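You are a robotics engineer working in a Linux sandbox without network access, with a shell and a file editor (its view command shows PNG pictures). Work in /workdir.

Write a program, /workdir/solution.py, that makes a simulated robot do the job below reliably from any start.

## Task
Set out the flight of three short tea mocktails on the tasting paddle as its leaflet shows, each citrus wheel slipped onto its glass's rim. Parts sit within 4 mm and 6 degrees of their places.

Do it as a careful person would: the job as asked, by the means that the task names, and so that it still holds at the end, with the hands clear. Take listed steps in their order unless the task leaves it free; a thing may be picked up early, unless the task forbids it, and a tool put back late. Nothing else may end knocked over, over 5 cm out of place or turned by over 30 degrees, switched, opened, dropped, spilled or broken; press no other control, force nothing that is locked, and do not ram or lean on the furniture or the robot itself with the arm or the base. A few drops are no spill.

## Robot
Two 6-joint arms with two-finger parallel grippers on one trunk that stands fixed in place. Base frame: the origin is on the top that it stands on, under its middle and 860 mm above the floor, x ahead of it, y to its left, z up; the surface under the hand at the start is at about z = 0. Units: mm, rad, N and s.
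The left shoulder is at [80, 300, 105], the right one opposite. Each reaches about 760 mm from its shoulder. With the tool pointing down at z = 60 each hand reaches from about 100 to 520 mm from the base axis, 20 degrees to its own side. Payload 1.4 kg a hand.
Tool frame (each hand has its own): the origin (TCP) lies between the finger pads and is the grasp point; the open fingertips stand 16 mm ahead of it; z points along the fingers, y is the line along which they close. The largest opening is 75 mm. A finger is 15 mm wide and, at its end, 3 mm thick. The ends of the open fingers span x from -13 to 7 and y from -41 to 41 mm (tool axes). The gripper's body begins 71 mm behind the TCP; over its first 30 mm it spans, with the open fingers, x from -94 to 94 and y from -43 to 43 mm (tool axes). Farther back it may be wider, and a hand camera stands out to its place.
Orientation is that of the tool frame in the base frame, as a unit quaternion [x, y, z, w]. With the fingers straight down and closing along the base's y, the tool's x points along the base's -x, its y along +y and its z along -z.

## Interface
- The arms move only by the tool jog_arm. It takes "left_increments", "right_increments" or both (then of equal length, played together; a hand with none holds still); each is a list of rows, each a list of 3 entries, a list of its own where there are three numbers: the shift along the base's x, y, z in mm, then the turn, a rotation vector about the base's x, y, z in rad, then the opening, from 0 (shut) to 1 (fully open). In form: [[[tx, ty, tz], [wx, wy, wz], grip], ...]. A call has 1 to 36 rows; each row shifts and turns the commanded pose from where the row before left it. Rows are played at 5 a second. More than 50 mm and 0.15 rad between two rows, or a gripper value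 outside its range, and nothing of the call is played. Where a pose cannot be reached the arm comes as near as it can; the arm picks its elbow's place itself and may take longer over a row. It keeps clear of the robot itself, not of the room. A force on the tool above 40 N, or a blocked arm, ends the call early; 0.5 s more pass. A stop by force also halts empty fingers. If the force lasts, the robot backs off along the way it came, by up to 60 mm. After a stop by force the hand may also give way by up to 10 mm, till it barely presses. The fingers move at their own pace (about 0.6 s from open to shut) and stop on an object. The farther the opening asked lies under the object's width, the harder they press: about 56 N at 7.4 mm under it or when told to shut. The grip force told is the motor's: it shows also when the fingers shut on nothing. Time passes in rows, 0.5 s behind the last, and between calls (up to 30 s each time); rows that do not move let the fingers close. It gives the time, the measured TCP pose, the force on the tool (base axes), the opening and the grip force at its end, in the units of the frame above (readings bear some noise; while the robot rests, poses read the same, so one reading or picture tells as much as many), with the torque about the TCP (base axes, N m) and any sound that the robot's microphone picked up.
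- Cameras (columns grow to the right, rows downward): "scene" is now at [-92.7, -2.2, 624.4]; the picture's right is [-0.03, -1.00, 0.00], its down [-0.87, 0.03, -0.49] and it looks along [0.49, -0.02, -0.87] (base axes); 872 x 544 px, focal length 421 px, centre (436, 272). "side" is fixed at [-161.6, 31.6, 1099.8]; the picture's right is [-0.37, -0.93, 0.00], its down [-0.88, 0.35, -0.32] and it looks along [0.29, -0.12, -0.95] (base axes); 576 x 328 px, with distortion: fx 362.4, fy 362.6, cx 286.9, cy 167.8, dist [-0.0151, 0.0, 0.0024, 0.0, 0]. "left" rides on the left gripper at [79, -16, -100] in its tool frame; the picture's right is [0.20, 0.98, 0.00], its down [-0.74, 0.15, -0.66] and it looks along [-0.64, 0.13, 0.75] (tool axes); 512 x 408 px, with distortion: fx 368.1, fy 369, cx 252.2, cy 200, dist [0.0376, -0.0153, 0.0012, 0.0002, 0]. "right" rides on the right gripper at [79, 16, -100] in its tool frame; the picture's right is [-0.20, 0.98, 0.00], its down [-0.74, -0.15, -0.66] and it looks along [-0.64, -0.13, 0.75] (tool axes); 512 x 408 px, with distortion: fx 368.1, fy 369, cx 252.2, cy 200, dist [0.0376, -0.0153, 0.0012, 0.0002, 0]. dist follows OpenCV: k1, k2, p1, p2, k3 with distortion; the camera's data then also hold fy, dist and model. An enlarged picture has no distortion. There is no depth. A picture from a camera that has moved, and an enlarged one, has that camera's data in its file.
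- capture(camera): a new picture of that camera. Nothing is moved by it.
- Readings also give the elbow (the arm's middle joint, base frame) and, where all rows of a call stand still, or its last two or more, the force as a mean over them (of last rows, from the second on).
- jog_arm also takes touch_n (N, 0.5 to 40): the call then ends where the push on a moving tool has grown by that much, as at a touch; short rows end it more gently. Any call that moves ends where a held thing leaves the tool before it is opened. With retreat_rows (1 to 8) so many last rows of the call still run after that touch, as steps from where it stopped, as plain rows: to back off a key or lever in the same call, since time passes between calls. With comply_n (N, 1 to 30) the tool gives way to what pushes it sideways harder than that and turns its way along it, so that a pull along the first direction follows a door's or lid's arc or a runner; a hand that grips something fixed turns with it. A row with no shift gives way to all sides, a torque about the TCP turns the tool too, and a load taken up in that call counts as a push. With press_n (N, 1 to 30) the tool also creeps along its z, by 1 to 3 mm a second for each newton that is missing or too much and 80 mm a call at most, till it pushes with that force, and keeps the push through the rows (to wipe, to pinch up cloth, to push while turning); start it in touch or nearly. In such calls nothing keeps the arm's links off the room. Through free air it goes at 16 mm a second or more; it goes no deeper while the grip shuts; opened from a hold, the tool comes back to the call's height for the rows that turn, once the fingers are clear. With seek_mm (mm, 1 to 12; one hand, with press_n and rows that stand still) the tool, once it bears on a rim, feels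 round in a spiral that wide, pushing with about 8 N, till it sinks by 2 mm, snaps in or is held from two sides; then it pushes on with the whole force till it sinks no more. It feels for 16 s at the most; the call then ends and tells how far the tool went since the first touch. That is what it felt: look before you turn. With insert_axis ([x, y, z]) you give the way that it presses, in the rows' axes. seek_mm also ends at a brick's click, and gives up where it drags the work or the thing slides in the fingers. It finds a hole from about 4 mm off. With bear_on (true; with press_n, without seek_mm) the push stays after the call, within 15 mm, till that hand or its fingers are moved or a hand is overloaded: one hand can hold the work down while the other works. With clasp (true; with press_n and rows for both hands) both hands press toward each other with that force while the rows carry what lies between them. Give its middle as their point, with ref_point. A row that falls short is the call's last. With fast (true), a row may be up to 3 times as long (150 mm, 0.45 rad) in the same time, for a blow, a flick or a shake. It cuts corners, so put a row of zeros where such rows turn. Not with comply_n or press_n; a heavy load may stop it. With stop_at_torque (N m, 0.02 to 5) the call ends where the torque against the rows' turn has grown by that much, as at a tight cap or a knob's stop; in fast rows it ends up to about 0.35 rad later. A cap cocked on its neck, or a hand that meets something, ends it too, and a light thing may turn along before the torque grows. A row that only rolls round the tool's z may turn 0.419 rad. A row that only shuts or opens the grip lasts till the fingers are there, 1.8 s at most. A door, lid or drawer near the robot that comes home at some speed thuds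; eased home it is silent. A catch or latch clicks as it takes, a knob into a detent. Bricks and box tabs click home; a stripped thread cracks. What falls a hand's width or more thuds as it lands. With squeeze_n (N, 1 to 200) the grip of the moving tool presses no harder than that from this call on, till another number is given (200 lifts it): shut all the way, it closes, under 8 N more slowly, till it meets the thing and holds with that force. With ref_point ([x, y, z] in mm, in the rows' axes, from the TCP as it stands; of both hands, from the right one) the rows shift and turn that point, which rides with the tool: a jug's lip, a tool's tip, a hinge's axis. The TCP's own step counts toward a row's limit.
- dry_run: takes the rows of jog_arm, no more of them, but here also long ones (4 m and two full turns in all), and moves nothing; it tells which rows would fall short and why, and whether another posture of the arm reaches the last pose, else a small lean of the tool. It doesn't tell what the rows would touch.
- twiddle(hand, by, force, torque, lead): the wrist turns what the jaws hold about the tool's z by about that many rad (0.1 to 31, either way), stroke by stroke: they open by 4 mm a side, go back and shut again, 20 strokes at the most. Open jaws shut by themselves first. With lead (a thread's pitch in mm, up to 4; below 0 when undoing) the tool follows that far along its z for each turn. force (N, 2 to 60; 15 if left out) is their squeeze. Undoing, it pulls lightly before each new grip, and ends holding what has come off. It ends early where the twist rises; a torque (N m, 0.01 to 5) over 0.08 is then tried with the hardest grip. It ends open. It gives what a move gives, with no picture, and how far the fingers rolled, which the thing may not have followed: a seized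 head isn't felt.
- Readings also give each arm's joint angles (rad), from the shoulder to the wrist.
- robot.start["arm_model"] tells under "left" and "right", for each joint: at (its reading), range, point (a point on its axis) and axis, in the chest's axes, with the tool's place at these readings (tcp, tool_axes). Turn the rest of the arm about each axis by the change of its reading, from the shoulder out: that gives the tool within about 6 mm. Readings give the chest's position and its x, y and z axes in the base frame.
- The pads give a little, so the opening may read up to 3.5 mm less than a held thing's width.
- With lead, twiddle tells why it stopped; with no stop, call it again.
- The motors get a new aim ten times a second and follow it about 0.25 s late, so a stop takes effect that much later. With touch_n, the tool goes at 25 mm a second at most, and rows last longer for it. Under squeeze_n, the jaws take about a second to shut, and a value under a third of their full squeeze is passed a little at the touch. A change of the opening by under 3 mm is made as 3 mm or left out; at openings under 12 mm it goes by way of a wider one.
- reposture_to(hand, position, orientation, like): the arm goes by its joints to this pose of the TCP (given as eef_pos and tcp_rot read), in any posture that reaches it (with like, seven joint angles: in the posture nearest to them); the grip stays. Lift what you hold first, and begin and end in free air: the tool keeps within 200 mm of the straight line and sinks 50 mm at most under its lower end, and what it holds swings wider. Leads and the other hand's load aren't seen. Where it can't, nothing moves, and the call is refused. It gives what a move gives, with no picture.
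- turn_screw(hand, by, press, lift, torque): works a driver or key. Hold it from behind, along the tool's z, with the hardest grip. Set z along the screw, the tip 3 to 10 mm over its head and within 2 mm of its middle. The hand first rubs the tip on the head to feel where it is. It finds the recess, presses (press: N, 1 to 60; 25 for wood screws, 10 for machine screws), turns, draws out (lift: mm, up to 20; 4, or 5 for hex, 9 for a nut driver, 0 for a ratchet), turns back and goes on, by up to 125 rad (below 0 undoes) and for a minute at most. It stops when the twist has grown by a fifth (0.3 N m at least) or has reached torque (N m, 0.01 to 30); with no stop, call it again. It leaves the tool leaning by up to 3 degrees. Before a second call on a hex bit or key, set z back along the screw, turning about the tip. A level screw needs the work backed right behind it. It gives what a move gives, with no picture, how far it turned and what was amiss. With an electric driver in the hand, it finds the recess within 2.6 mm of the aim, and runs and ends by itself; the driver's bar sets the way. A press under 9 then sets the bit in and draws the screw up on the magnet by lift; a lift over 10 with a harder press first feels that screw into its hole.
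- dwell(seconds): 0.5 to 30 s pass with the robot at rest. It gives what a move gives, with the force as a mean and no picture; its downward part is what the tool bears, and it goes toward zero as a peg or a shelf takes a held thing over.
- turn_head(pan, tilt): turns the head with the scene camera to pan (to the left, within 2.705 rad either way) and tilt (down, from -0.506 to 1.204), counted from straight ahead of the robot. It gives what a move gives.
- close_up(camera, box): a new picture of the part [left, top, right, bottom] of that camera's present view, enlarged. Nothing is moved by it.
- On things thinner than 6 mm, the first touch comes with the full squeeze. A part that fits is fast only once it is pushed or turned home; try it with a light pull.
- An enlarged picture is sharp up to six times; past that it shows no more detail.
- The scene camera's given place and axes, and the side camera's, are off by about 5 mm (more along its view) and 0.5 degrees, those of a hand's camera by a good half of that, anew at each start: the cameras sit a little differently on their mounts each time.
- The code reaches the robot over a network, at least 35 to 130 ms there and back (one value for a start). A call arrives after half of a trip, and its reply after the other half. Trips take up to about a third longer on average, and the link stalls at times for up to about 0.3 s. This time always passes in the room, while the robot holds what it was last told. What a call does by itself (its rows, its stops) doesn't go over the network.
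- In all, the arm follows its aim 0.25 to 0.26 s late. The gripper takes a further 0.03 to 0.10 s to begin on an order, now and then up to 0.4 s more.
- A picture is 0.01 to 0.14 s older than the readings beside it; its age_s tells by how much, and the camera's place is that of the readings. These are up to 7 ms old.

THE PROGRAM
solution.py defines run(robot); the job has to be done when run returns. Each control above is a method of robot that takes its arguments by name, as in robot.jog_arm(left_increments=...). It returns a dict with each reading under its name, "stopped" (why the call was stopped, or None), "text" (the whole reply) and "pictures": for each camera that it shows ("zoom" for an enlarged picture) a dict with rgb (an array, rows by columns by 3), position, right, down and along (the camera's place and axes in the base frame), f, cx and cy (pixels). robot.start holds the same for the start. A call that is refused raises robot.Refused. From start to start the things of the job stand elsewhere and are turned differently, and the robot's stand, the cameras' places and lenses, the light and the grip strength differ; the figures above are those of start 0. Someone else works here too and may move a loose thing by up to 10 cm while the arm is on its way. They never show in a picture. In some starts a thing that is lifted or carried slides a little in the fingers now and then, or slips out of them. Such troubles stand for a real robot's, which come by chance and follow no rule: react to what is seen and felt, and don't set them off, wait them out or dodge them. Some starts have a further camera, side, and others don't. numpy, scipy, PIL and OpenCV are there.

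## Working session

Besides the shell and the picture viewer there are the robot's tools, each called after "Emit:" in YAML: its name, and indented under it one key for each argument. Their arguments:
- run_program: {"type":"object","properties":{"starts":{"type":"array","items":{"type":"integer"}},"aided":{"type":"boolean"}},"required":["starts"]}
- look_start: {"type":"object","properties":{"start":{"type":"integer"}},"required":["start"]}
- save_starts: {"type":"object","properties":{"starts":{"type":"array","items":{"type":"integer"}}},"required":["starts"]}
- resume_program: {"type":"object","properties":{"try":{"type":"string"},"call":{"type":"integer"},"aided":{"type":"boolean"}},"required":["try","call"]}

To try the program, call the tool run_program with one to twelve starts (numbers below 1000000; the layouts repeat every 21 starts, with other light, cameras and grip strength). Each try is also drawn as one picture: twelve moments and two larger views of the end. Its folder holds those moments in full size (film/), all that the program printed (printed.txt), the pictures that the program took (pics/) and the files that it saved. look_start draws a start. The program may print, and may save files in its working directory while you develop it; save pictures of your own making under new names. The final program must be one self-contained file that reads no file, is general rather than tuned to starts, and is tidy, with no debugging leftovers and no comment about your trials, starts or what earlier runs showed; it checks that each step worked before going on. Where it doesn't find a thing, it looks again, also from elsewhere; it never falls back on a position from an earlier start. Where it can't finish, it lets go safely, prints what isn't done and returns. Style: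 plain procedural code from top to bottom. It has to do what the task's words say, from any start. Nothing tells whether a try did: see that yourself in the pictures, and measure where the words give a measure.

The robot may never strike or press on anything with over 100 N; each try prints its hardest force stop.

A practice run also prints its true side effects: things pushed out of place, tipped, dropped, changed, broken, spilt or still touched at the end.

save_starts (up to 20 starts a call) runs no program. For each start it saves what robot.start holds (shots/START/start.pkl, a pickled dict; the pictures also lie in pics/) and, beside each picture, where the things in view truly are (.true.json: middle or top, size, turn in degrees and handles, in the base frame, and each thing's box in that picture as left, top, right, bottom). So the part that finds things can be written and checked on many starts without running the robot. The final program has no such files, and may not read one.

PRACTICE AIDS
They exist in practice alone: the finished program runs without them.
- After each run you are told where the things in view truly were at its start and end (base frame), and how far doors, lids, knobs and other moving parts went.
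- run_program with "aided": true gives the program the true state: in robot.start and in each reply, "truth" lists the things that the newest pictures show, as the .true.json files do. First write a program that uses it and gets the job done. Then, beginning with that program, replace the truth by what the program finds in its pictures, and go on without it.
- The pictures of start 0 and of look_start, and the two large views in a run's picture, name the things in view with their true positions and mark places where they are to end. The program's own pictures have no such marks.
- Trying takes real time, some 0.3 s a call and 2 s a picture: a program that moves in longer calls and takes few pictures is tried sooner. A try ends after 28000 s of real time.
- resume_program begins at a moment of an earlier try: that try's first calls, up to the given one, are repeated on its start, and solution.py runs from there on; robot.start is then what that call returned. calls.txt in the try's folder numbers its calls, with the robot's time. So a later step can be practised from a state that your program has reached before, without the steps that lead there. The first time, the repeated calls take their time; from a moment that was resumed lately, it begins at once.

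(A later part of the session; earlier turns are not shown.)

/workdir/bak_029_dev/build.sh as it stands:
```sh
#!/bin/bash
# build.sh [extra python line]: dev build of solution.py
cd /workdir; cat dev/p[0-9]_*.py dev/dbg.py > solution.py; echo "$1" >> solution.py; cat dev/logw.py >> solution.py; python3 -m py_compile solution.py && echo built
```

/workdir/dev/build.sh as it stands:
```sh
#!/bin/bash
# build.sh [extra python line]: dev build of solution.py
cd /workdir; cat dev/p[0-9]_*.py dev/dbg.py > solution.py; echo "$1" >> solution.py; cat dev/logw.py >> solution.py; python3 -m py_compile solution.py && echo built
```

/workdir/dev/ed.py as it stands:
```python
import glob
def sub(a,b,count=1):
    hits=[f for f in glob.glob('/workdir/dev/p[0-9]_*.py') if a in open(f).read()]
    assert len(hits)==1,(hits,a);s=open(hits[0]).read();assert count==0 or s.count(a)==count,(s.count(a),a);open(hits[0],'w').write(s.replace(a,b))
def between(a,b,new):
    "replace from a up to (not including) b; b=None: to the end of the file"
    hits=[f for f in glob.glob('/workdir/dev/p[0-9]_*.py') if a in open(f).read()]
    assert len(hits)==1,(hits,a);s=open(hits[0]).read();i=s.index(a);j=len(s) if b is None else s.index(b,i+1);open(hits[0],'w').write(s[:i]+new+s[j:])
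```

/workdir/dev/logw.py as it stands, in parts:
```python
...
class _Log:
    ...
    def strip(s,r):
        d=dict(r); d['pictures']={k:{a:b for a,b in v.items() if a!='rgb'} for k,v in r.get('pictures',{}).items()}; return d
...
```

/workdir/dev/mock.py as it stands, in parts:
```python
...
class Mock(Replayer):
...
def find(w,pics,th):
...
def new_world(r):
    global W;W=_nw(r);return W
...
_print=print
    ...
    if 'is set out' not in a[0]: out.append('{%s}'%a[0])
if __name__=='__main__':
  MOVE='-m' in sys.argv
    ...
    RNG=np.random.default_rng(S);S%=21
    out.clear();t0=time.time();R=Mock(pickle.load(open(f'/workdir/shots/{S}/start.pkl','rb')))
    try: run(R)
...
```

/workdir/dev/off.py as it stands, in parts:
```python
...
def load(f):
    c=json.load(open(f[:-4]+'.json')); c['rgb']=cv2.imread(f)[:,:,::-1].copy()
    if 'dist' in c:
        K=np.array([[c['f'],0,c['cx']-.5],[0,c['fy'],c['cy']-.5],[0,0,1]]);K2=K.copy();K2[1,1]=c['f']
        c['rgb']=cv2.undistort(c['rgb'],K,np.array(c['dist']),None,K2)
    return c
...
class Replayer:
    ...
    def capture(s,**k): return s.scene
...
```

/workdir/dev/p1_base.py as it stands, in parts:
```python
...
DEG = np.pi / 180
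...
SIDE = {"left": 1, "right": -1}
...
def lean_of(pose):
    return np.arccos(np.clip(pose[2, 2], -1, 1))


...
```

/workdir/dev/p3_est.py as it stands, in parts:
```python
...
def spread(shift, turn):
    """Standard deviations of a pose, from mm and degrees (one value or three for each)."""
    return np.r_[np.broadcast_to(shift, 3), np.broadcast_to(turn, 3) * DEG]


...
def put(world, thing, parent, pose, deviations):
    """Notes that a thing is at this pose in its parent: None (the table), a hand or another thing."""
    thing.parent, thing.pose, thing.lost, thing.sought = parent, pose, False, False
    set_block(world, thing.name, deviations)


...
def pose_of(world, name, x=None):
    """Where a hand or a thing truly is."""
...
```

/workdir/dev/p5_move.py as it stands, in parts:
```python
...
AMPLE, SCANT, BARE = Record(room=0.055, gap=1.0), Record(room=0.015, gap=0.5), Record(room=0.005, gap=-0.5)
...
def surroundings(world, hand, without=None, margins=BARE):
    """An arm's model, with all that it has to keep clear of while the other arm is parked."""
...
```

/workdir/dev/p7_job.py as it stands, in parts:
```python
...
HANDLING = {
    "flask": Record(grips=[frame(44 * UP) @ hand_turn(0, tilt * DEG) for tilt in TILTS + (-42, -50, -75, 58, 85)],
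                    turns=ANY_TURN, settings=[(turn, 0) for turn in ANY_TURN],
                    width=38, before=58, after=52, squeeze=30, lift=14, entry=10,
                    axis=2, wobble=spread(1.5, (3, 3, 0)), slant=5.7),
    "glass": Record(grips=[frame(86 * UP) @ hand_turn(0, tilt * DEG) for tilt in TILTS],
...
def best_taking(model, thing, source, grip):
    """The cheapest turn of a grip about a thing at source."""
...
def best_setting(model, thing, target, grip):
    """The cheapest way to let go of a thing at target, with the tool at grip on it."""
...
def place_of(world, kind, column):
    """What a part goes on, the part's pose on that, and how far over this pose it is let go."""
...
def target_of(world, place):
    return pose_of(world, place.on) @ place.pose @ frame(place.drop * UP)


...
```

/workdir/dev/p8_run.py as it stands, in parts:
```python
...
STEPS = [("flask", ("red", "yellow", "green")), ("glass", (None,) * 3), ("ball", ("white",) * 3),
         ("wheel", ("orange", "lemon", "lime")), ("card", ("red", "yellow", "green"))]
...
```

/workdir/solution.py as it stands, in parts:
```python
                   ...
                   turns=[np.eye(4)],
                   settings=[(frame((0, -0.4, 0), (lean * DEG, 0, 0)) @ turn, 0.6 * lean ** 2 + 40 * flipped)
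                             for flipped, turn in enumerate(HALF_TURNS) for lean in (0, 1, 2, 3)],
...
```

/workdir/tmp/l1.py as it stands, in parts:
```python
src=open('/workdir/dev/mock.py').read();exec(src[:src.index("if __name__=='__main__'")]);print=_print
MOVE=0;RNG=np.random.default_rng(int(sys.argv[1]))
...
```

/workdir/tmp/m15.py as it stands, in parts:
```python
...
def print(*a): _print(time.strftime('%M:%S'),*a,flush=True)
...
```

View /workdir/tmp/v.png

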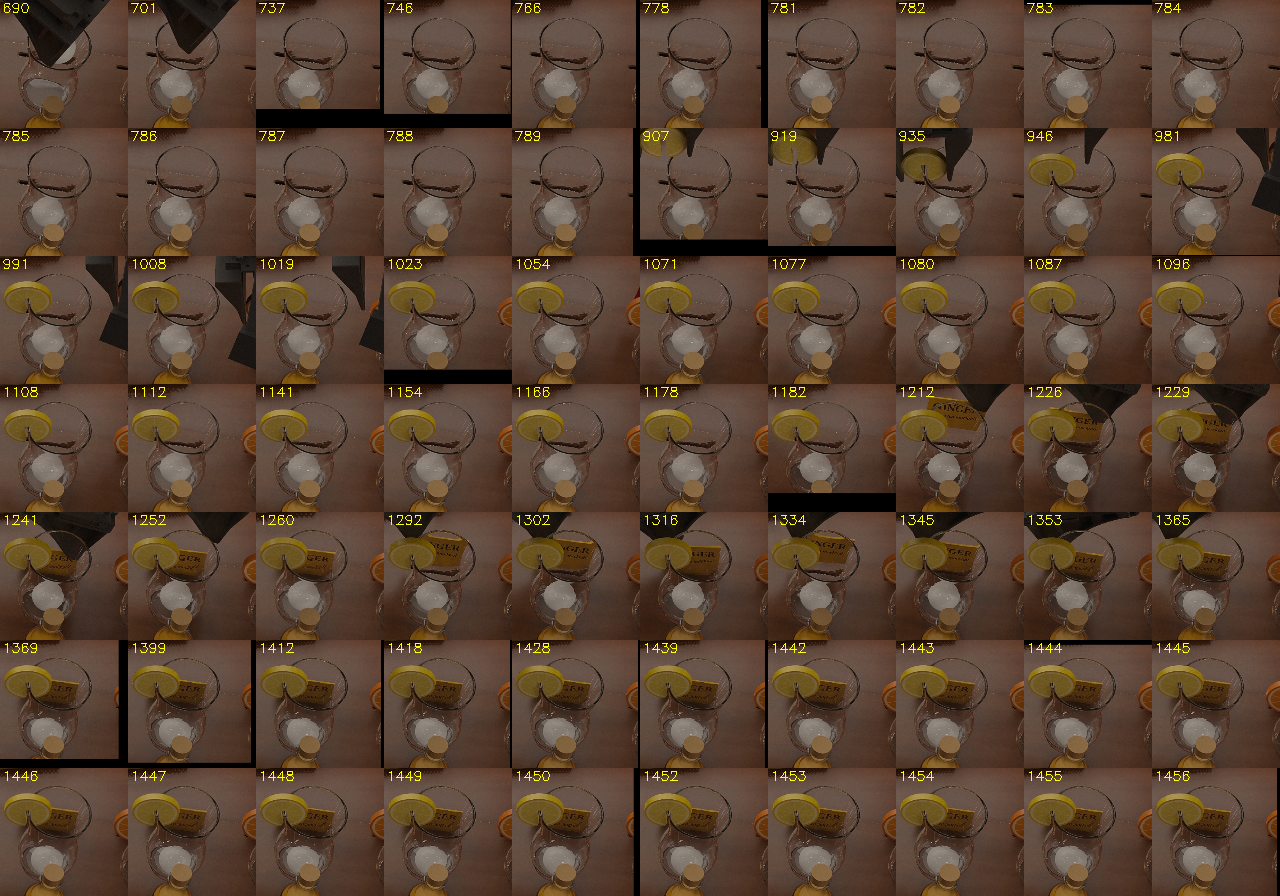

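```bash
cd /workdir; export OMP_NUM_THREADS=1 OPENBLAS_NUM_THREADS=1; cat > tmp/k14.py <<'EOF'
"card options in a layout, with everything else set out"
exec(open('/workdir/dev/mock.py').read().split("if __name__")[0])
MOVE=False;S=int(sys.argv[1]);RNG=np.random.default_rng(0)
R=Mock(pickle.load(open(f'/workdir/shots/{S}/start.pkl','rb')));w=new_world(R)
for t in w.things.values(): find(w,None,t)
for kind,cols in STEPS[:4]:
    for c in range(3):
        t=[t for t in w.things.values() if t.kind==kind and t.colour==cols[c] and t.name not in w.done.values()][0];p=place_of(w,kind,c)
        w.fixtures+=[(pose_of(w,t.name),b) for b in t.stand];t.stand=[];put(w,t,p.on,p.pose,spread(.1,.1));w.done[kind,c]=t.name
how=HANDLING['card'];ALL=how.settings
for c,col in enumerate(('red','yellow','green')):
    t=w.things[col+' card'];tg=target_of(w,place_of(w,'card',c));res=[]
    for hand in SIDE:
        m=surroundings(w,hand,t,SCANT)
        for k,g in enumerate(how.grips):
            tk=best_taking(m,t,pose_of(w,t.name),g)
            for fl in (0,1):
                how.settings=[(s,e-40*fl) for s,e in ALL[4*fl:4*fl+4]];st=best_setting(m,t,tg,g)
                if st.cost<40: res.append((st.cost+min(tk.cost,99),'%s%s t%d x%d l%.0f%s %.0f+%.0f'%(hand[0],k//15,(10,20,31,35,41)[k%5],(-22,-19,-10)[k%15//5],lean_of(st.setting)/DEG,'F'*fl,tk.cost,st.cost)))
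    res.sort();_print(col,' | '.join(r[1] for r in res if r[0]<99)[:330]);_print('   no taking:',' | '.join(r[1] for r in res if r[0]>=99)[:260])
EOF
(timeout 400 python3 tmp/k14.py 4 > tmp/k4.txt 2>&1 &); timeout 400 python3 tmp/k14.py 14; sleep 5; cat tmp/k4.txt
```

```text
red r1 t41 x-22 l0F 3+7 | r1 t41 x-19 l1F 3+8 | r1 t35 x-22 l1F 2+9 | r1 t31 x-22 l1F 2+10 | r1 t35 x-19 l1F 2+10 | r1 t31 x-19 l2F 2+11 | r1 t41 x-10 l2F 2+12 | r1 t35 x-10 l2F 2+13 | r1 t20 x-22 l2F 1+16 | r1 t31 x-10 l3F 1+16 | r1 t20 x-19 l3F 1+17 | r1 t20 x-10 l3F 1+20 | r1 t10 x-22 l3F 1+20 | r1 t10 x-19 l3F 1+21 | r1 t10 x-22
   no taking: r0 t41 x-22 l0 inf+7 | r0 t41 x-19 l1 inf+8 | r0 t35 x-22 l1 inf+9 | r0 t35 x-19 l1 inf+10 | r0 t31 x-22 l1 inf+10 | r0 t31 x-19 l2 inf+11 | r0 t41 x-10 l2 inf+12 | r0 t35 x-10 l2 inf+13 | r0 t20 x-22 l2 inf+16 | r0 t31 x-10 l3 inf+16 | r0 t20 x-19 l3 inf+17 |
yellow r1 t20 x-22 l3F 1+17 | r1 t20 x-19 l3F 1+18 | r1 t31 x-22 l3F 2+18 | l0 t35 x-22 l2F 3+17 | r1 t31 x-19 l3F 2+19 | l0 t35 x-19 l2F 3+18 | r1 t10 x-22 l3F 1+20 | r1 t20 x-10 l3F 1+20 | r1 t10 x-19 l3F 1+21 | r1 t35 x-19 l3F 2+21 | r1 t35 x-22 l3F 2+21 | r1 t10 x-10 l3F 1+23 | r1 t35 x-10 l3F 2+22 | l0 t41 x-10 l3F 3+23 | r1 t31 x
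   no taking: l1 t31 x-22 l2 inf+15 | l0 t31 x-22 l2F inf+15 | l1 t31 x-19 l2 inf+16 | l0 t31 x-19 l2F inf+16 | l1 t35 x-22 l2 inf+17 | r0 t20 x-22 l3 inf+17 | l1 t35 x-19 l2 inf+18 | r0 t31 x-22 l3 inf+18 | r0 t20 x-19 l3 inf+18 | r0 t31 x-19 l3 inf+19 | l1 t35 x-10 l2 inf
green l0 t41 x-22 l1F 2+7 | l0 t41 x-19 l1F 2+8 | l0 t35 x-22 l1F 1+9 | l0 t31 x-22 l1F 1+10 | l0 t35 x-19 l1F 1+10 | l0 t31 x-19 l2F 1+11 | l0 t41 x-10 l2F 2+11 | l0 t35 x-10 l2F 1+13 | l0 t20 x-22 l2F 1+15 | l0 t31 x-10 l3F 1+15 | l0 t20 x-19 l3F 1+17 | r1 t20 x-22 l3F 1+18 | r1 t20 x-19 l3F 1+18 | l0 t20 x-10 l3F 1+20 | l0 t10 x-22
   no taking: l1 t41 x-22 l1 inf+7 | l1 t41 x-19 l1 inf+8 | l1 t35 x-22 l1 inf+9 | l1 t35 x-19 l1 inf+9 | l1 t31 x-22 l1 inf+10 | l1 t31 x-19 l2 inf+11 | l1 t41 x-10 l2 inf+11 | l1 t35 x-10 l2 inf+13 | l1 t20 x-22 l2 inf+15 | l1 t31 x-10 l3 inf+15 | l1 t20 x-19 l3 inf+17 | 
red l0 t41 x-22 l0 4+8 | l0 t41 x-19 l1 3+9 | l0 t35 x-22 l1 3+9 | l0 t31 x-22 l1 2+10 | l0 t35 x-19 l1 2+10 | l0 t31 x-19 l2 2+12 | l0 t41 x-10 l2 3+12 | l0 t35 x-10 l2 2+14 | l0 t20 x-22 l2 1+16 | l0 t31 x-10 l3 2+16 | l0 t20 x-19 l3 1+17 | l0 t20 x-10 l3 1+20 | l0 t10 x-22 l3 1+21 | l0 t10 x-19 l3 1+21 | l0 t10 x-22 l3F 1+22 | l0
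   no taking: l1 t41 x-22 l0F inf+8 | l1 t41 x-19 l1F inf+9 | l1 t35 x-22 l1F inf+10 | l1 t35 x-19 l1F inf+10 | l1 t31 x-22 l1F inf+10 | l1 t31 x-19 l2F inf+12 | l1 t41 x-10 l2F inf+12 | r1 t31 x-22 l2 inf+13 | r0 t31 x-22 l2F inf+13 | l1 t35 x-10 l2F inf+14 | r1 t31 x-19 l
yellow r1 t31 x-22 l2 1+13 | r1 t31 x-19 l2 1+13 | r1 t35 x-19 l2 1+16 | r1 t35 x-10 l2 1+16 | r1 t35 x-22 l2 1+16 | r1 t31 x-10 l3 2+16 | l0 t20 x-22 l3 1+17 | l0 t20 x-19 l3 1+18 | l0 t31 x-22 l3 2+17 | l0 t31 x-19 l3 2+17 | r1 t41 x-10 l2 2+18 | l0 t31 x-10 l3 1+18 | l0 t20 x-10 l3 1+20 | l0 t10 x-22 l3 1+20 | l0 t35 x-10 l3 2+19 | 
   no taking: r0 t31 x-22 l2F inf+13 | r0 t31 x-19 l2F inf+13 | r0 t35 x-10 l2F inf+16 | r1 t20 x-22 l2 inf+16 | r0 t35 x-19 l2F inf+16 | r0 t20 x-22 l2F inf+16 | r0 t35 x-22 l2F inf+16 | r0 t31 x-10 l3F inf+16 | r1 t20 x-19 l3 inf+17 | r0 t20 x-19 l3F inf+17 | l1 t20 x-22 
green l0 t20 x-22 l3 1+17 | l0 t20 x-19 l3 1+17 | l0 t31 x-22 l3 2+17 | l0 t31 x-19 l3 2+17 | l1 t20 x-19 l3F 3+17 | l0 t31 x-10 l3 2+18 | l0 t20 x-10 l3 1+19 | l0 t10 x-22 l3 1+20 | l0 t10 x-19 l3 1+20 | l0 t35 x-10 l3 2+19 | l1 t20 x-10 l3F 2+19 | l1 t10 x-22 l3F 2+20 | l0 t35 x-19 l3 2+20 | l1 t10 x-19 l3F 2+20 | l0 t35 x-22 l3 2+2
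   no taking: r1 t41 x-22 l1 inf+6 | r0 t41 x-22 l1F inf+6 | r1 t41 x-19 l1 inf+7 | r0 t41 x-19 l1F inf+7 | r1 t35 x-22 l1 inf+8 | r0 t35 x-22 l1F inf+8 | r1 t35 x-19 l1 inf+9 | r0 t35 x-19 l1F inf+9 | r1 t31 x-22 l1 inf+9 | r0 t31 x-22 l1F inf+9 | r1 t41 x-10 l2 inf+11 | r
```

```bash
cd /workdir; export OMP_NUM_THREADS=1 OPENBLAS_NUM_THREADS=1; cat > tmp/c8.py <<'EOF'
"card releases with a big lean: estimate, true lean before and after"
import glob,re,pickle,numpy as np
rows=[]
for d in sorted(glob.glob('/workdir/runs/02[3-9]_*')+glob.glob('/workdir/runs/032_*')):
    try: L=pickle.load(open(d+'/log.pkl','rb'));txt=open(d+'/log.txt').read()
    except Exception: continue
    lay=int(d.split('start')[1])%21
    for m in re.finditer(r'\[(\d+)\]\s+release (\w+) card \[([^\]]*)\]',txt):
        v=np.array(m[3].split(),float);a=int(m[1])
        if len(v)!=6 or np.linalg.norm(v[:3])>6: continue
        col,hand,tilt=re.findall(r'== %s card (\d) (\w+) \S+ tilt (\d+)'%m[2],txt[:m.start()])[-1]
        def tr(r):
            for i in r:
                if i<len(L) and L[i][0]=='jog_arm':
                    t=[t for t in L[i][2].get('truth',[]) if t['name']==m[2]+' name card']
                    if t: return t[0]['tilt']
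        b,e=tr(range(a,a-6,-1)),tr(range(a+4,a+9))
        if b is None or e is None: continue
        rows.append((lay,hand[0]+tilt,v[1],v[2],v[3]*(1 if abs(v[5])<90 else -1),b,e,d[-11:-8]+m[2][0]))
print(len(rows))
for b in range(0,6):
    for nm,f in (('std',lambda r:r[0]!=14),('14',lambda r:r[0]==14)):
        R=[r for r in rows if r[5]==b and f(r)]
        if R: print('true lean before',b,nm,'n',len(R),'after',np.bincount([r[6] for r in R],minlength=8)[:9])
for r in rows:
    if r[0]==14 or r[6]>=5: print(r[0],r[1],'y%+.1f z%+.1f lean%+.1f'%r[2:5],'true',r[5],'>',r[6],r[7])
EOF
python3 tmp/c8.py
```

```text
197
true lean before 0 std n 19 after [18  0  0  1  0  0  0  0]
true lean before 0 14 n 1 after [1 0 0 0 0 0 0 0]
true lean before 1 std n 76 after [69  6  0  1  0  0  0  0]
true lean before 1 14 n 3 after [2 0 0 0 1 0 0 0]
true lean before 2 std n 58 after [40 10  2  5  0  1  0  0]
true lean before 2 14 n 7 after [4 0 0 0 0 0 2 1]
true lean before 3 std n 20 after [9 3 3 3 1 1 0 0]
true lean before 3 14 n 5 after [2 0 0 0 1 0 1 1]
true lean before 4 std n 5 after [2 0 0 0 1 1 0 1]
true lean before 4 14 n 2 after [0 0 0 0 0 1 0 1]
true lean before 5 std n 1 after [0 0 0 0 0 0 1 0]
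14 r10 y+0.1 z+0.6 lean+1.3 true 2 > 7 023r
14 r10 y-0.0 z+0.7 lean+1.8 true 2 > 6 023y
14 r20 y-0.2 z+0.2 lean+1.6 true 2 > 0 023y
14 l41 y-0.1 z-0.5 lean-5.2 true 0 > 0 023g
12 r27 y-0.0 z+0.3 lean+2.1 true 2 > 5 026y
14 r10 y+0.4 z+1.2 lean+3.2 true 3 > 6 026r
14 r41 y-0.3 z+1.2 lean+0.9 true 1 > 4 026r
14 r10 y-0.1 z+0.4 lean+3.4 true 3 > 4 026y
14 l34 y+0.3 z-0.2 lean+1.9 true 3 > 0 026y
14 l41 y+0.4 z+0.3 lean-0.9 true 1 > 0 026g
19 l10 y+1.3 z+0.0 lean+4.3 true 4 > 5 026g
11 r27 y+1.0 z-1.0 lean+2.8 true 3 > 5 028y
14 r10 y+0.7 z+0.3 lean+3.5 true 4 > 7 028r
14 r41 y-0.3 z+1.3 lean+1.2 true 2 > 6 028r
14 r10 y-0.2 z+0.2 lean+3.6 true 4 > 5 028y
14 l34 y+0.1 z-0.0 lean+1.4 true 2 > 0 028y
14 l41 y+0.1 z+1.0 lean+1.1 true 2 > 0 028g
7 l41 y+0.8 z+0.1 lean+2.5 true 4 > 7 029r
14 r10 y+0.7 z-0.6 lean+3.1 true 3 > 7 029r
14 r41 y-0.4 z+0.4 lean+1.1 true 2 > 0 029r
14 r10 y-0.5 z+0.1 lean+1.6 true 3 > 0 029y
14 l41 y-0.4 z+1.5 lean-3.7 true 1 > 0 029g
0 l41 y-0.4 z+1.2 lean+2.4 true 5 > 6 032r
```

```bash
cd /workdir; export OMP_NUM_THREADS=1 OPENBLAS_NUM_THREADS=1
PYTHONPATH=dev python3 - <<'EOF'
from ed import *
sub("0.6 * lean ** 2 + 40 * flipped)","0.6 * lean ** 2 + 6 * flipped)")
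EOF
(timeout 150 python3 dev/mock.py 19 > tmp/m4.txt 2>&1 &); timeout 150 python3 dev/mock.py 14; sleep 15; cat tmp/m4.txt; (nice -n 19 python3 dev/mock.py 4 7 8 15 18 0 1 2 3 5 6 9 10 11 12 13 16 17 > tmp/mockA.txt 2>&1 &); bash dev/build.sh "TIME_LIMIT=2300"
```

```text
14 f2R10/1 f1R10/0 f0R10/0 g0L41/4 g1L27/1 g2L10/0 b0R5/20 b1R40/22 b2L20/21 w2R20/9 w1R13/8 w0R10/5 c0R41/17l0F c1R20/24l3F c2L41/15l1F 70s 663
19 f0R41/3 f1R27/2 f2R10/0 g2L10/0 g1L10/0 g0L10/0 b2L5/20 b1L5/20 b0L5/20 w0R15/11 w1R10/6 w2R10/2 c2L20/21l3 c0L35/12l1 c1R31/14l2 68s 663
built
```

Emit:
run_program:
  starts: [140,161]
  aided: true

```text
start 140: the program ran to its end; ended at 1558 s after 1367 calls; force stops 0; side effects: none; picture: runs/034_start140/film.png
truly, at the start (base frame, mm): tasting paddle middle [289.0, -104.0, 9.0], turned 81.0 degrees; small tulip glass middle [224.0, 359.0, 45.0], turned -101.0 degrees; ice ball middle [101.0, 171.0, 15.0], turned 4.0 degrees; orange wheel middle [296.0, -363.0, 27.0], turned -83.0 degrees; red mocktail flask middle [436.0, -309.0, 49.0], turned -124.0 degrees; red name card middle [447.0, -54.0, 26.0], turned -85.0 degrees; small tulip glass middle [403.0, 310.0, 45.0], turned -177.0 degrees; ice ball middle [129.0, -113.0, 15.0], turned -49.0 degrees; lemon wheel middle [181.0, -377.0, 27.0], turned -83.0 degrees; yellow mocktail flask middle [302.0, -496.0, 49.0], turned -14.0 degrees; yellow name card middle [453.0, -130.0, 26.0], turned -85.0 degrees; small tulip glass middle [456.0, 204.0, 45.0], turned 57.0 degrees; ice ball middle [367.0, 171.0, 15.0], turned -9.0 degrees; lime wheel middle [238.0, -370.0, 27.0], turned -83.0 degrees; green mocktail flask middle [231.0, -516.0, 49.0], turned -45.0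 degrees; green name card middle [440.0, 22.0, 26.0], turned -85.0 degrees
truly, at the end (base frame, mm): tasting paddle middle [289.0, -104.0, 9.0], turned 81.0 degrees; small tulip glass middle [318.0, -38.0, 57.0], turned 175.0 degrees; ice ball middle [319.0, -37.0, 39.0], turned 16.0 degrees; orange wheel middle [292.0, -208.0, 98.0], turned -102.0 degrees; red mocktail flask middle [221.0, -224.0, 57.0], turned -117.0 degrees; red name card middle [334.0, -242.0, 28.0], turned -99.0 degrees; small tulip glass middle [303.0, -136.0, 57.0], turned 131.0 degrees; ice ball middle [286.0, -237.0, 39.0], turned -102.0 degrees; lemon wheel middle [307.0, -109.0, 98.0], turned -101.0 degrees; yellow mocktail flask middle [237.0, -125.0, 57.0], turned 52.0 degrees; yellow name card middle [349.0, -144.0, 28.0], turned 81.0 degrees; small tulip glass middle [287.0, -235.0, 57.0], turned 19.0 degrees; ice ball middle [303.0, -137.0, 39.0], turned -4.0 degrees; lime wheel middle [324.0, -11.0, 98.0], turned 78.0 degrees; green mocktail flask middle [253.0, -26.0, 57.0], turned 82.0 degrees; green name card middle [363.0, -45.0, 28.0], turned -99.0 degrees

start 161: the program ran to its end; ended at 1623 s after 1496 calls; force stops 0; side effects: none; picture: runs/034_start161/film.png
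truly, at the start (base frame, mm): tasting paddle middle [289.0, -104.0, 9.0], turned 81.0 degrees; small tulip glass middle [224.0, 359.0, 45.0], turned -101.0 degrees; ice ball middle [101.0, 171.0, 15.0], turned 4.0 degrees; orange wheel middle [296.0, -363.0, 27.0], turned -83.0 degrees; red mocktail flask middle [436.0, -309.0, 49.0], turned -124.0 degrees; red name card middle [447.0, -54.0, 26.0], turned -85.0 degrees; small tulip glass middle [403.0, 310.0, 45.0], turned -177.0 degrees; ice ball middle [129.0, -113.0, 15.0], turned -49.0 degrees; lemon wheel middle [181.0, -377.0, 27.0], turned -83.0 degrees; yellow mocktail flask middle [302.0, -496.0, 49.0], turned -14.0 degrees; yellow name card middle [453.0, -130.0, 26.0], turned -85.0 degrees; small tulip glass middle [456.0, 204.0, 45.0], turned 57.0 degrees; ice ball middle [367.0, 171.0, 15.0], turned -9.0 degrees; lime wheel middle [238.0, -370.0, 27.0], turned -83.0 degrees; green mocktail flask middle [231.0, -516.0, 49.0], turned -45.0 degrees; green name card middle [440.0, 22.0, 26.0], turned -85.0 degrees
truly, at the end (base frame, mm): tasting paddle middle [289.0, -104.0, 9.0], turned 81.0 degrees; small tulip glass middle [318.0, -37.0, 57.0], turned 175.0 degrees; ice ball middle [317.0, -37.0, 39.0], turned 29.0 degrees; orange wheel middle [292.0, -208.0, 98.0], turned -96.0 degrees; red mocktail flask middle [222.0, -224.0, 57.0], turned -143.0 degrees; red name card middle [332.0, -243.0, 28.0], turned -99.0 degrees; small tulip glass middle [303.0, -137.0, 57.0], turned 128.0 degrees; ice ball middle [287.0, -235.0, 39.0], turned -72.0 degrees; lemon wheel middle [307.0, -109.0, 98.0], turned -101.0 degrees; yellow mocktail flask middle [237.0, -125.0, 57.0], turned 49.0 degrees; yellow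 name card middle [349.0, -144.0, 28.0], turned 81.0 degrees; small tulip glass middle [287.0, -235.0, 57.0], turned 5.0 degrees; ice ball middle [304.0, -135.0, 39.0], turned 25.0 degrees; lime wheel middle [322.0, -10.0, 98.0], turned 78.0 degrees; green mocktail flask middle [253.0, -27.0, 57.0], turned 82.0 degrees; green name card middle [364.0, -44.0, 28.0], turned -99.0 degrees
```

```bash
cd /workdir; export OMP_NUM_THREADS=1 OPENBLAS_NUM_THREADS=1; pgrep -fa mock.py; cp bak_033/solution.py solution.py; cmp solution.py runs/033_start20/solution.py && echo "fallback in place"; python3 dev/judge.py 034 2>&1 | cut -c1-200; for d in runs/034_*; do echo $d; grep -h "== .* card\|release .* card\|sits .* card" $d/log.txt | cut -c1-120; done; cut -c1-400 tmp/mockA.txt | sed 's/ f[0-9].* w[0-9][LR][0-9]*\/[0-9]*//'
```

```text
fallback in place
140 f 1/0 1/0 2/0 | g 1/0 1/0 1/0 | b 2 1 2 | w 2/14-3 1/13-2 2/13-3 | c 2/7 2/4 0/0
      [297] Trying again: the glass 6 could not be set down as it was held.
      [956] Trying again: the red card is not where it was.
      [1051] The red card does not sit right; setting it again.
      [1184] The yellow card does not sit right; setting it again.
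161 f 2/0 1/0 1/0 | g 1/0 1/0 1/0 | b 1 3 1 | w 2/13+3 1/14-2 1/14-3 | c 1/0 2/5 1/0
      [204] Trying again: the right arm was stopped: stopped in row 9 (right hand): the held thing left the tool; the commanded pose is 
      [206] The red flask has slipped out of the fingers.
      [1052] Trying again: the green card is not where it was.
      [1135] The yellow card does not sit right; setting it again.
      [1207] The yellow card does not sit right; setting it again.
      [1273] Trying again: the yellow card did not go in.
      [1324] The yellow card does not sit right; setting it again.
runs/034_start140
[950] == red card 0 right 16.6 tilt 41 t None
[974] == red card 0 right 19.4 tilt 31 t 1166.5
[1040]   release red card [   1.1    0.     1.7    1.     3.6 -179.6] grip [22.5  0.5 39.6]
[1051]   sits red card False [-0.   0.2  0.2  6.8  0.2 -0.7]
[1051] == red card 0 right 18.1 tilt 41 t None
[1104]   release red card [  0.3   0.1   1.4  -2.4  -5.2 179.7] grip [19.6  0.2 37.5]
[1115]   sits red card True [ 0.5 -0.2  0.3  2.9  0.4  0.2]
[1115] == yellow card 1 right 22.6 tilt 10 t None
[1173]   release yellow card [ 0.5 -0.6  1.   2.6 -0.7 -0.3] grip [-24.4  -0.   37. ]
[1184]   sits yellow card False [ 0.8  0.2 -1.3  5.8  0.2  0.2]
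[1184] == yellow card 1 left 24.6 tilt 31 t None
[1251]   release yellow card [ 1.2  0.1  0.   2.3 -1.5 -0.2] grip [21.3 -0.3 34.1]
[1263]   sits yellow card True [ 1.   0.3 -0.2  3.6 -0.4 -0.1]
[1263] == green card 2 left 14.9 tilt 41 t None
[1338]   release green card [  -0.2   -0.4    1.5   -1.2    1.9 -179.8] grip [-21.5  -0.   36.8]
[1350]   sits green card True [-0.3 -0.   0.1  0.3 -0.1 -0.2]
[1365]   sits red card True [ 0.4 -0.2  0.3  2.9  0.5  0.3]
[1366]   sits yellow card True [ 1.   0.3 -0.4  2.8 -0.1  0.1]
[1367]   sits green card True [-0.1  0.  -0.1 -1.1 -0.2 -0.3]
runs/034_start161
[972] == red card 0 right 16.7 tilt 41 t None
[1037]   release red card [  0.4  -0.3  -0.8   0.1  -2.  179.8] grip [23.3  0.4 34.6]
[1048]   sits red card True [ 0.3  0.2  0.1 -0.4  0.1 -0.2]
[1048] == yellow card 1 right 24.6 tilt 10 t None
[1061] == yellow card 1 right 24.1 tilt 10 t 1195.4
[1124]   release yellow card [-0.1  0.1  0.6  3.1  0.6 -0.1] grip [-22.9  -0.   36.8]
[1135]   sits yellow card False [ 1.2 -0.  -0.5  4.8 -0.1  0.5]
[1135] == yellow card 1 left 26.1 tilt 31 t None
[1195]   release yellow card [0.7 0.3 1.7 2.9 2.2 0.1] grip [21.  -0.3 36.6]
[1207]   sits yellow card False [ 1.3  0.7 -0.7  6.7 -0.4  0.4]
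[1207] == yellow card 1 left 23.8 tilt 31 t None
[1312]   release yellow card [ 1.3  0.3  0.7  2.8 -1.5 -0.3] grip [19.7 -0.2 36.5]
[1324]   sits yellow card False [ 0.7  0.2 -0.2  4.2 -0.2 -0.1]
[1324] == yellow card 1 right 31.8 tilt 31 t None
[1389]   release yellow card [ 1.4 -0.7  1.3  3.1 -2.6  0.1] grip [-20.8   0.3  35. ]
[1401]   sits yellow card True [ 0.8  0.  -0.2  4.3 -0.1  0.2]
[1401] == green card 2 left 14.6 tilt 41 t None
[1467]   release green card [  0.5   0.4   0.5   1.1  -1.3 179.8] grip [-21.7  -0.2  31.5]
[1479]   sits green card True [ 0.5 -0.1 -0.1  0.5 -0.4 -0.1]
[1494]   sits red card True [ 0.1  0.2  0.1 -0.3  0.1 -0.2]
[1495]   sits yellow card True [ 1.   0.  -0.2  4.3 -0.   0.2]
[1496]   sits green card True [ 0.7 -0.1 -0.1  0.5 -0.6 -0.1]
4 c2L20/18l3 c0L41/11l0 c1R31/14l2 78s 667
7 c2L20/18l3 c0L41/10l0 c1R31/14l2 78s 666
8 c0R31/15l2 c1R31/15l2 c2R41/10l1 90s 666
15 c0L41/11l0 c2L20/18l3 c1R31/14l2 57s 670
18 c2L20/18l3 c0L41/10l0 c1R31/15l2 60s 664
0 c0L41/10l0 c2R41/9l1 c1R31/14l2 75s 671
1 c2R41/11l1 c0L41/8l0 c1R31/15l2 86s 668
2 c0L41/10l0 c1R31/14l2 c2R41/9l1 70s 666
3 c0L41/9l0 c2R41/10l1 c1R31/15l2 74s 664
5 c0L41/10l0 c2R41/9l1 c1R31/15l2 70s 667
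6 c0L41/10l0 c2R41/9l1 c1R31/14l2 68s 665
9 c2R41/11l0 c0L41/8l0 c1R31/14l2 83s 667
10 c0L41/9l0 c2R41/10l1 c1R31/15l2 77s 664
11 c0L41/11l0 c2R41/9l1 c1R31/14l2 66s 667
12 c2R41/10l1 c0L41/9l0 c1R31/14l2 78s 664
13 c0L41/10l0 c2R41/9l1 c1R31/15l2 80s 669
16 c0L41/9l0 c2R41/10l1 c1R31/15l2 70s 663
17 c0L41/10l0 c2R41/9l1 c1R31/14l2 64s 662
```

```bash
cd /workdir; export OMP_NUM_THREADS=1 OPENBLAS_NUM_THREADS=1; cp bak_033/p[0-9]_*.py dev/
for d in runs/034_*; do stat -c '%y %n' $d/solution.py $d/log.pkl $d/film.png | cut -c12-19,36-; done; uptime
cat > tmp/c9.py <<'EOF'
"side offset of cards from rounded end places, against true lean"
import glob,pickle,numpy as np
C=np.array([-100,0,100.])
def sides(p,g,f,c):
    a=np.radians(p[2]);R=np.array([[np.cos(a),-np.sin(a)],[np.sin(a),np.cos(a)]]);loc=lambda q:(np.array(q,float)[:,:2]-p[:2])@R+(30,0)
    g,f,c=[q[np.argsort(q[:,0])] for q in map(loc,(g,f,c))]
    e=np.r_[g[:,1]+17.7,f[:,1]-48.7,0,0];x=np.r_[C,C,30,30]/100
    k=np.polyfit(x,e,1);return c[:,1]+63.9-np.polyval(k,C/100)
rows=[]
for d in sorted(glob.glob('/workdir/runs/02[3-9]_*')+glob.glob('/workdir/runs/03[24]_*')):
    try: L=pickle.load(open(d+'/log.pkl','rb'))
    except Exception: continue
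    TT=[r['truth'] for n,k,r in L if len(r.get('truth',[]))>15]
    if not TT: continue
    T=TT[-1];get=lambda s:[t for t in T if t['name'].endswith(s)];P=get('paddle')
    cards=[t for n in('red','yellow','green') for t in T if t['name']==n+' name card']
    if len(P)!=1 or len(cards)!=3 or len(get('glass'))!=3 or len(get('flask'))!=3 or any(abs(t['centre'][2]-28)>1 for t in cards) or any(abs(t['centre'][2]-57)>1 for t in get('glass')+get('flask')): continue
    s=sides(np.r_[P[0]['centre'][:2],P[0]['yaw']].astype(float),*[[t['centre'] for t in q] for q in(get('glass'),get('flask'),cards)])
    rows+=[(t['tilt'],v) for t,v in zip(cards,s)]
A=np.array(rows);print(len(A))
for t in np.unique(A[:,0]): v=A[A[:,0]==t,1];print('lean',int(t),'n',len(v),'mean %.1f sd %.1f range %.1f..%.1f'%(v.mean(),v.std(),v.min(),v.max()))
for l in open('/workdir/tmp/ends033.txt'):
    s,*f=l.strip().split('|');p,g,b,w,fl,c=[np.array(x.split(),float) for x in f];print(s,sides(p,g.reshape(3,2),fl.reshape(3,2),c.reshape(3,3)).round(1),end='; ')
EOF
timeout 200 python3 tmp/c9.py; echo
```

```text
07:14:48 runs/034_start140/solution.py
08:12:50 runs/034_start140/log.pkl
00:00:00 runs/034_start140/film.png
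07:14:48 runs/034_start161/solution.py
08:15:40 runs/034_start161/log.pkl
00:00:00 runs/034_start161/film.png
 08:33:25 up 22:29,  0 users,  load average: 0.00, 0.00, 0.05
186
lean 0 n 170 mean 0.2 sd 0.5 range -0.9..1.4
lean 3 n 5 mean -0.8 sd 0.2 range -1.0..-0.6
lean 4 n 7 mean -0.1 sd 1.3 range -1.5..2.0
lean 5 n 1 mean -0.9 sd 0.0 range -0.9..-0.9
lean 7 n 3 mean -1.3 sd 0.4 range -1.6..-0.8
20 [0. 0. 0.]; 107 [ 1.2 -0.3 -1. ]; 108 [ 0.2 -0.7  0.5]; 110 [ 0.5 -1.  -1.6]; 111 [-0.9 -0.5  0.9]; 113 [-0.1  0.3 -0.2]; 115 [-0.1 -0.9  0.3]; 117 [ 0.9  1.  -0. ]; 119 [ 0.7  1.1 -0.6]; 123 [-0.4 -0.  -0.5]; 124 [ 0.4  0.  -1.3]; 130 [-0.5  0.4  0.3]; 
```

```bash
cd /workdir; cp bak_033/solution.py solution.py; cat >> solution.py <<'EOF'


_job = run


def run(robot):
    if "truth" not in robot.start:
        return _job(robot)
    print([(t["name"], t["tilt"]) for t in robot.capture(camera="scene")["truth"] if t["tilt"] or "card" in t["name"]])
EOF
python3 -m py_compile solution.py; tail -qn1 runs/033_start{110,124,111,115,108}/calls.txt
```

```text
1212 1324.5 s close_up
1155 1321.1 s close_up
1180 1489.9 s close_up
1117 1224.0 s close_up
1136 1329.8 s close_up
```

Emit:
resume_program:
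  try: "033_start110"
  call: 1212
  aided: true

```text
start 110: the program ran to its end; ended at 1325 s after 1 calls; force stops 0; side effects: none; picture: runs/035_start110/film.png
truly, at the start (base frame, mm): tasting paddle middle [263.0, 37.0, 9.0], turned -93.0 degrees; small tulip glass middle [385.0, 305.0, 45.0], turned -116.0 degrees; ice ball middle [293.0, 260.0, 15.0], turned 26.0 degrees; orange wheel middle [400.0, -206.0, 27.0], turned -90.0 degrees; red mocktail flask middle [162.0, -309.0, 49.0], turned 51.0 degrees; red name card middle [438.0, 31.0, 26.0], turned -77.0 degrees; small tulip glass middle [362.0, 459.0, 45.0], turned 32.0 degrees; ice ball middle [125.0, 221.0, 15.0], turned 64.0 degrees; lemon wheel middle [284.0, -206.0, 27.0], turned -90.0 degrees; yellow mocktail flask middle [347.0, -375.0, 49.0], turned 12.0 degrees; yellow name card middle [456.0, -43.0, 26.0], turned -77.0 degrees; small tulip glass middle [84.0, 89.0, 45.0], turned -77.0 degrees; ice ball middle [164.0, 394.0, 15.0], turned 19.0 degrees; lime wheel middle [342.0, -206.0, 27.0], turned -90.0 degrees; green mocktail flask middle [255.0, -303.0, 49.0], turned 157.0 degrees; green name card middle [421.0, 105.0, 26.0], turned -77.0 degrees
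truly, at the end (base frame, mm): tasting paddle middle [263.0, 36.0, 9.0], turned -93.0 degrees; small tulip glass middle [242.0, -32.0, 57.0], turned -149.0 degrees; ice ball middle [242.0, -32.0, 39.0], turned -35.0 degrees; orange wheel middle [250.0, 139.0, 98.0], turned -92.0 degrees; red mocktail flask middle [316.0, 163.0, 57.0], turned -42.0 degrees; red name card middle [205.0, 170.0, 28.0], turned -92.0 degrees; small tulip glass middle [247.0, 67.0, 57.0], turned -75.0 degrees; ice ball middle [250.0, 167.0, 39.0], turned 22.0 degrees; lemon wheel middle [246.0, 40.0, 98.0], turned -92.0 degrees; yellow mocktail flask middle [312.0, 64.0, 57.0], turned 69.0 degrees; yellow name card middle [199.0, 68.0, 28.0], turned -93.0 degrees; small tulip glass middle [251.0, 167.0, 57.0], turned -10.0 degrees; ice ball middle [246.0, 67.0, 39.0], turned -27.0 degrees; lime wheel middle [238.0, -59.0, 98.0], turned -94.0 degrees; green mocktail flask middle [307.0, -36.0, 57.0], turned -176.0 degrees; green name card middle [194.0, -30.0, 28.0], turned -92.0 degrees
[('ice ball', 20), ('orange wheel', 13), ('red name card', 0), ('ice ball', 35), ('lemon wheel', 13), ('yellow name card', 4), ('ice ball', 20), ('lime wheel', 13), ('green name card', 3)]
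```

```bash
cd /workdir; cp bak_033/solution.py solution.py; cmp solution.py runs/033_start130/solution.py && python3 -m py_compile solution.py && echo "identical to the tested file"; grep -c "truth\|pickle\|_job" solution.py; tail -3 solution.py | cut -c1-140
```

```text
identical to the tested file
0
    clear_hands(world)
    missing = [f"{kind} {column + 1}" for kind, _ in STEPS for column in range(3) if (kind, column) not in world.done]
    print("Not done, counted from the paddle's far end: " + ", ".join(missing) if missing else "The flight is set out.")
```

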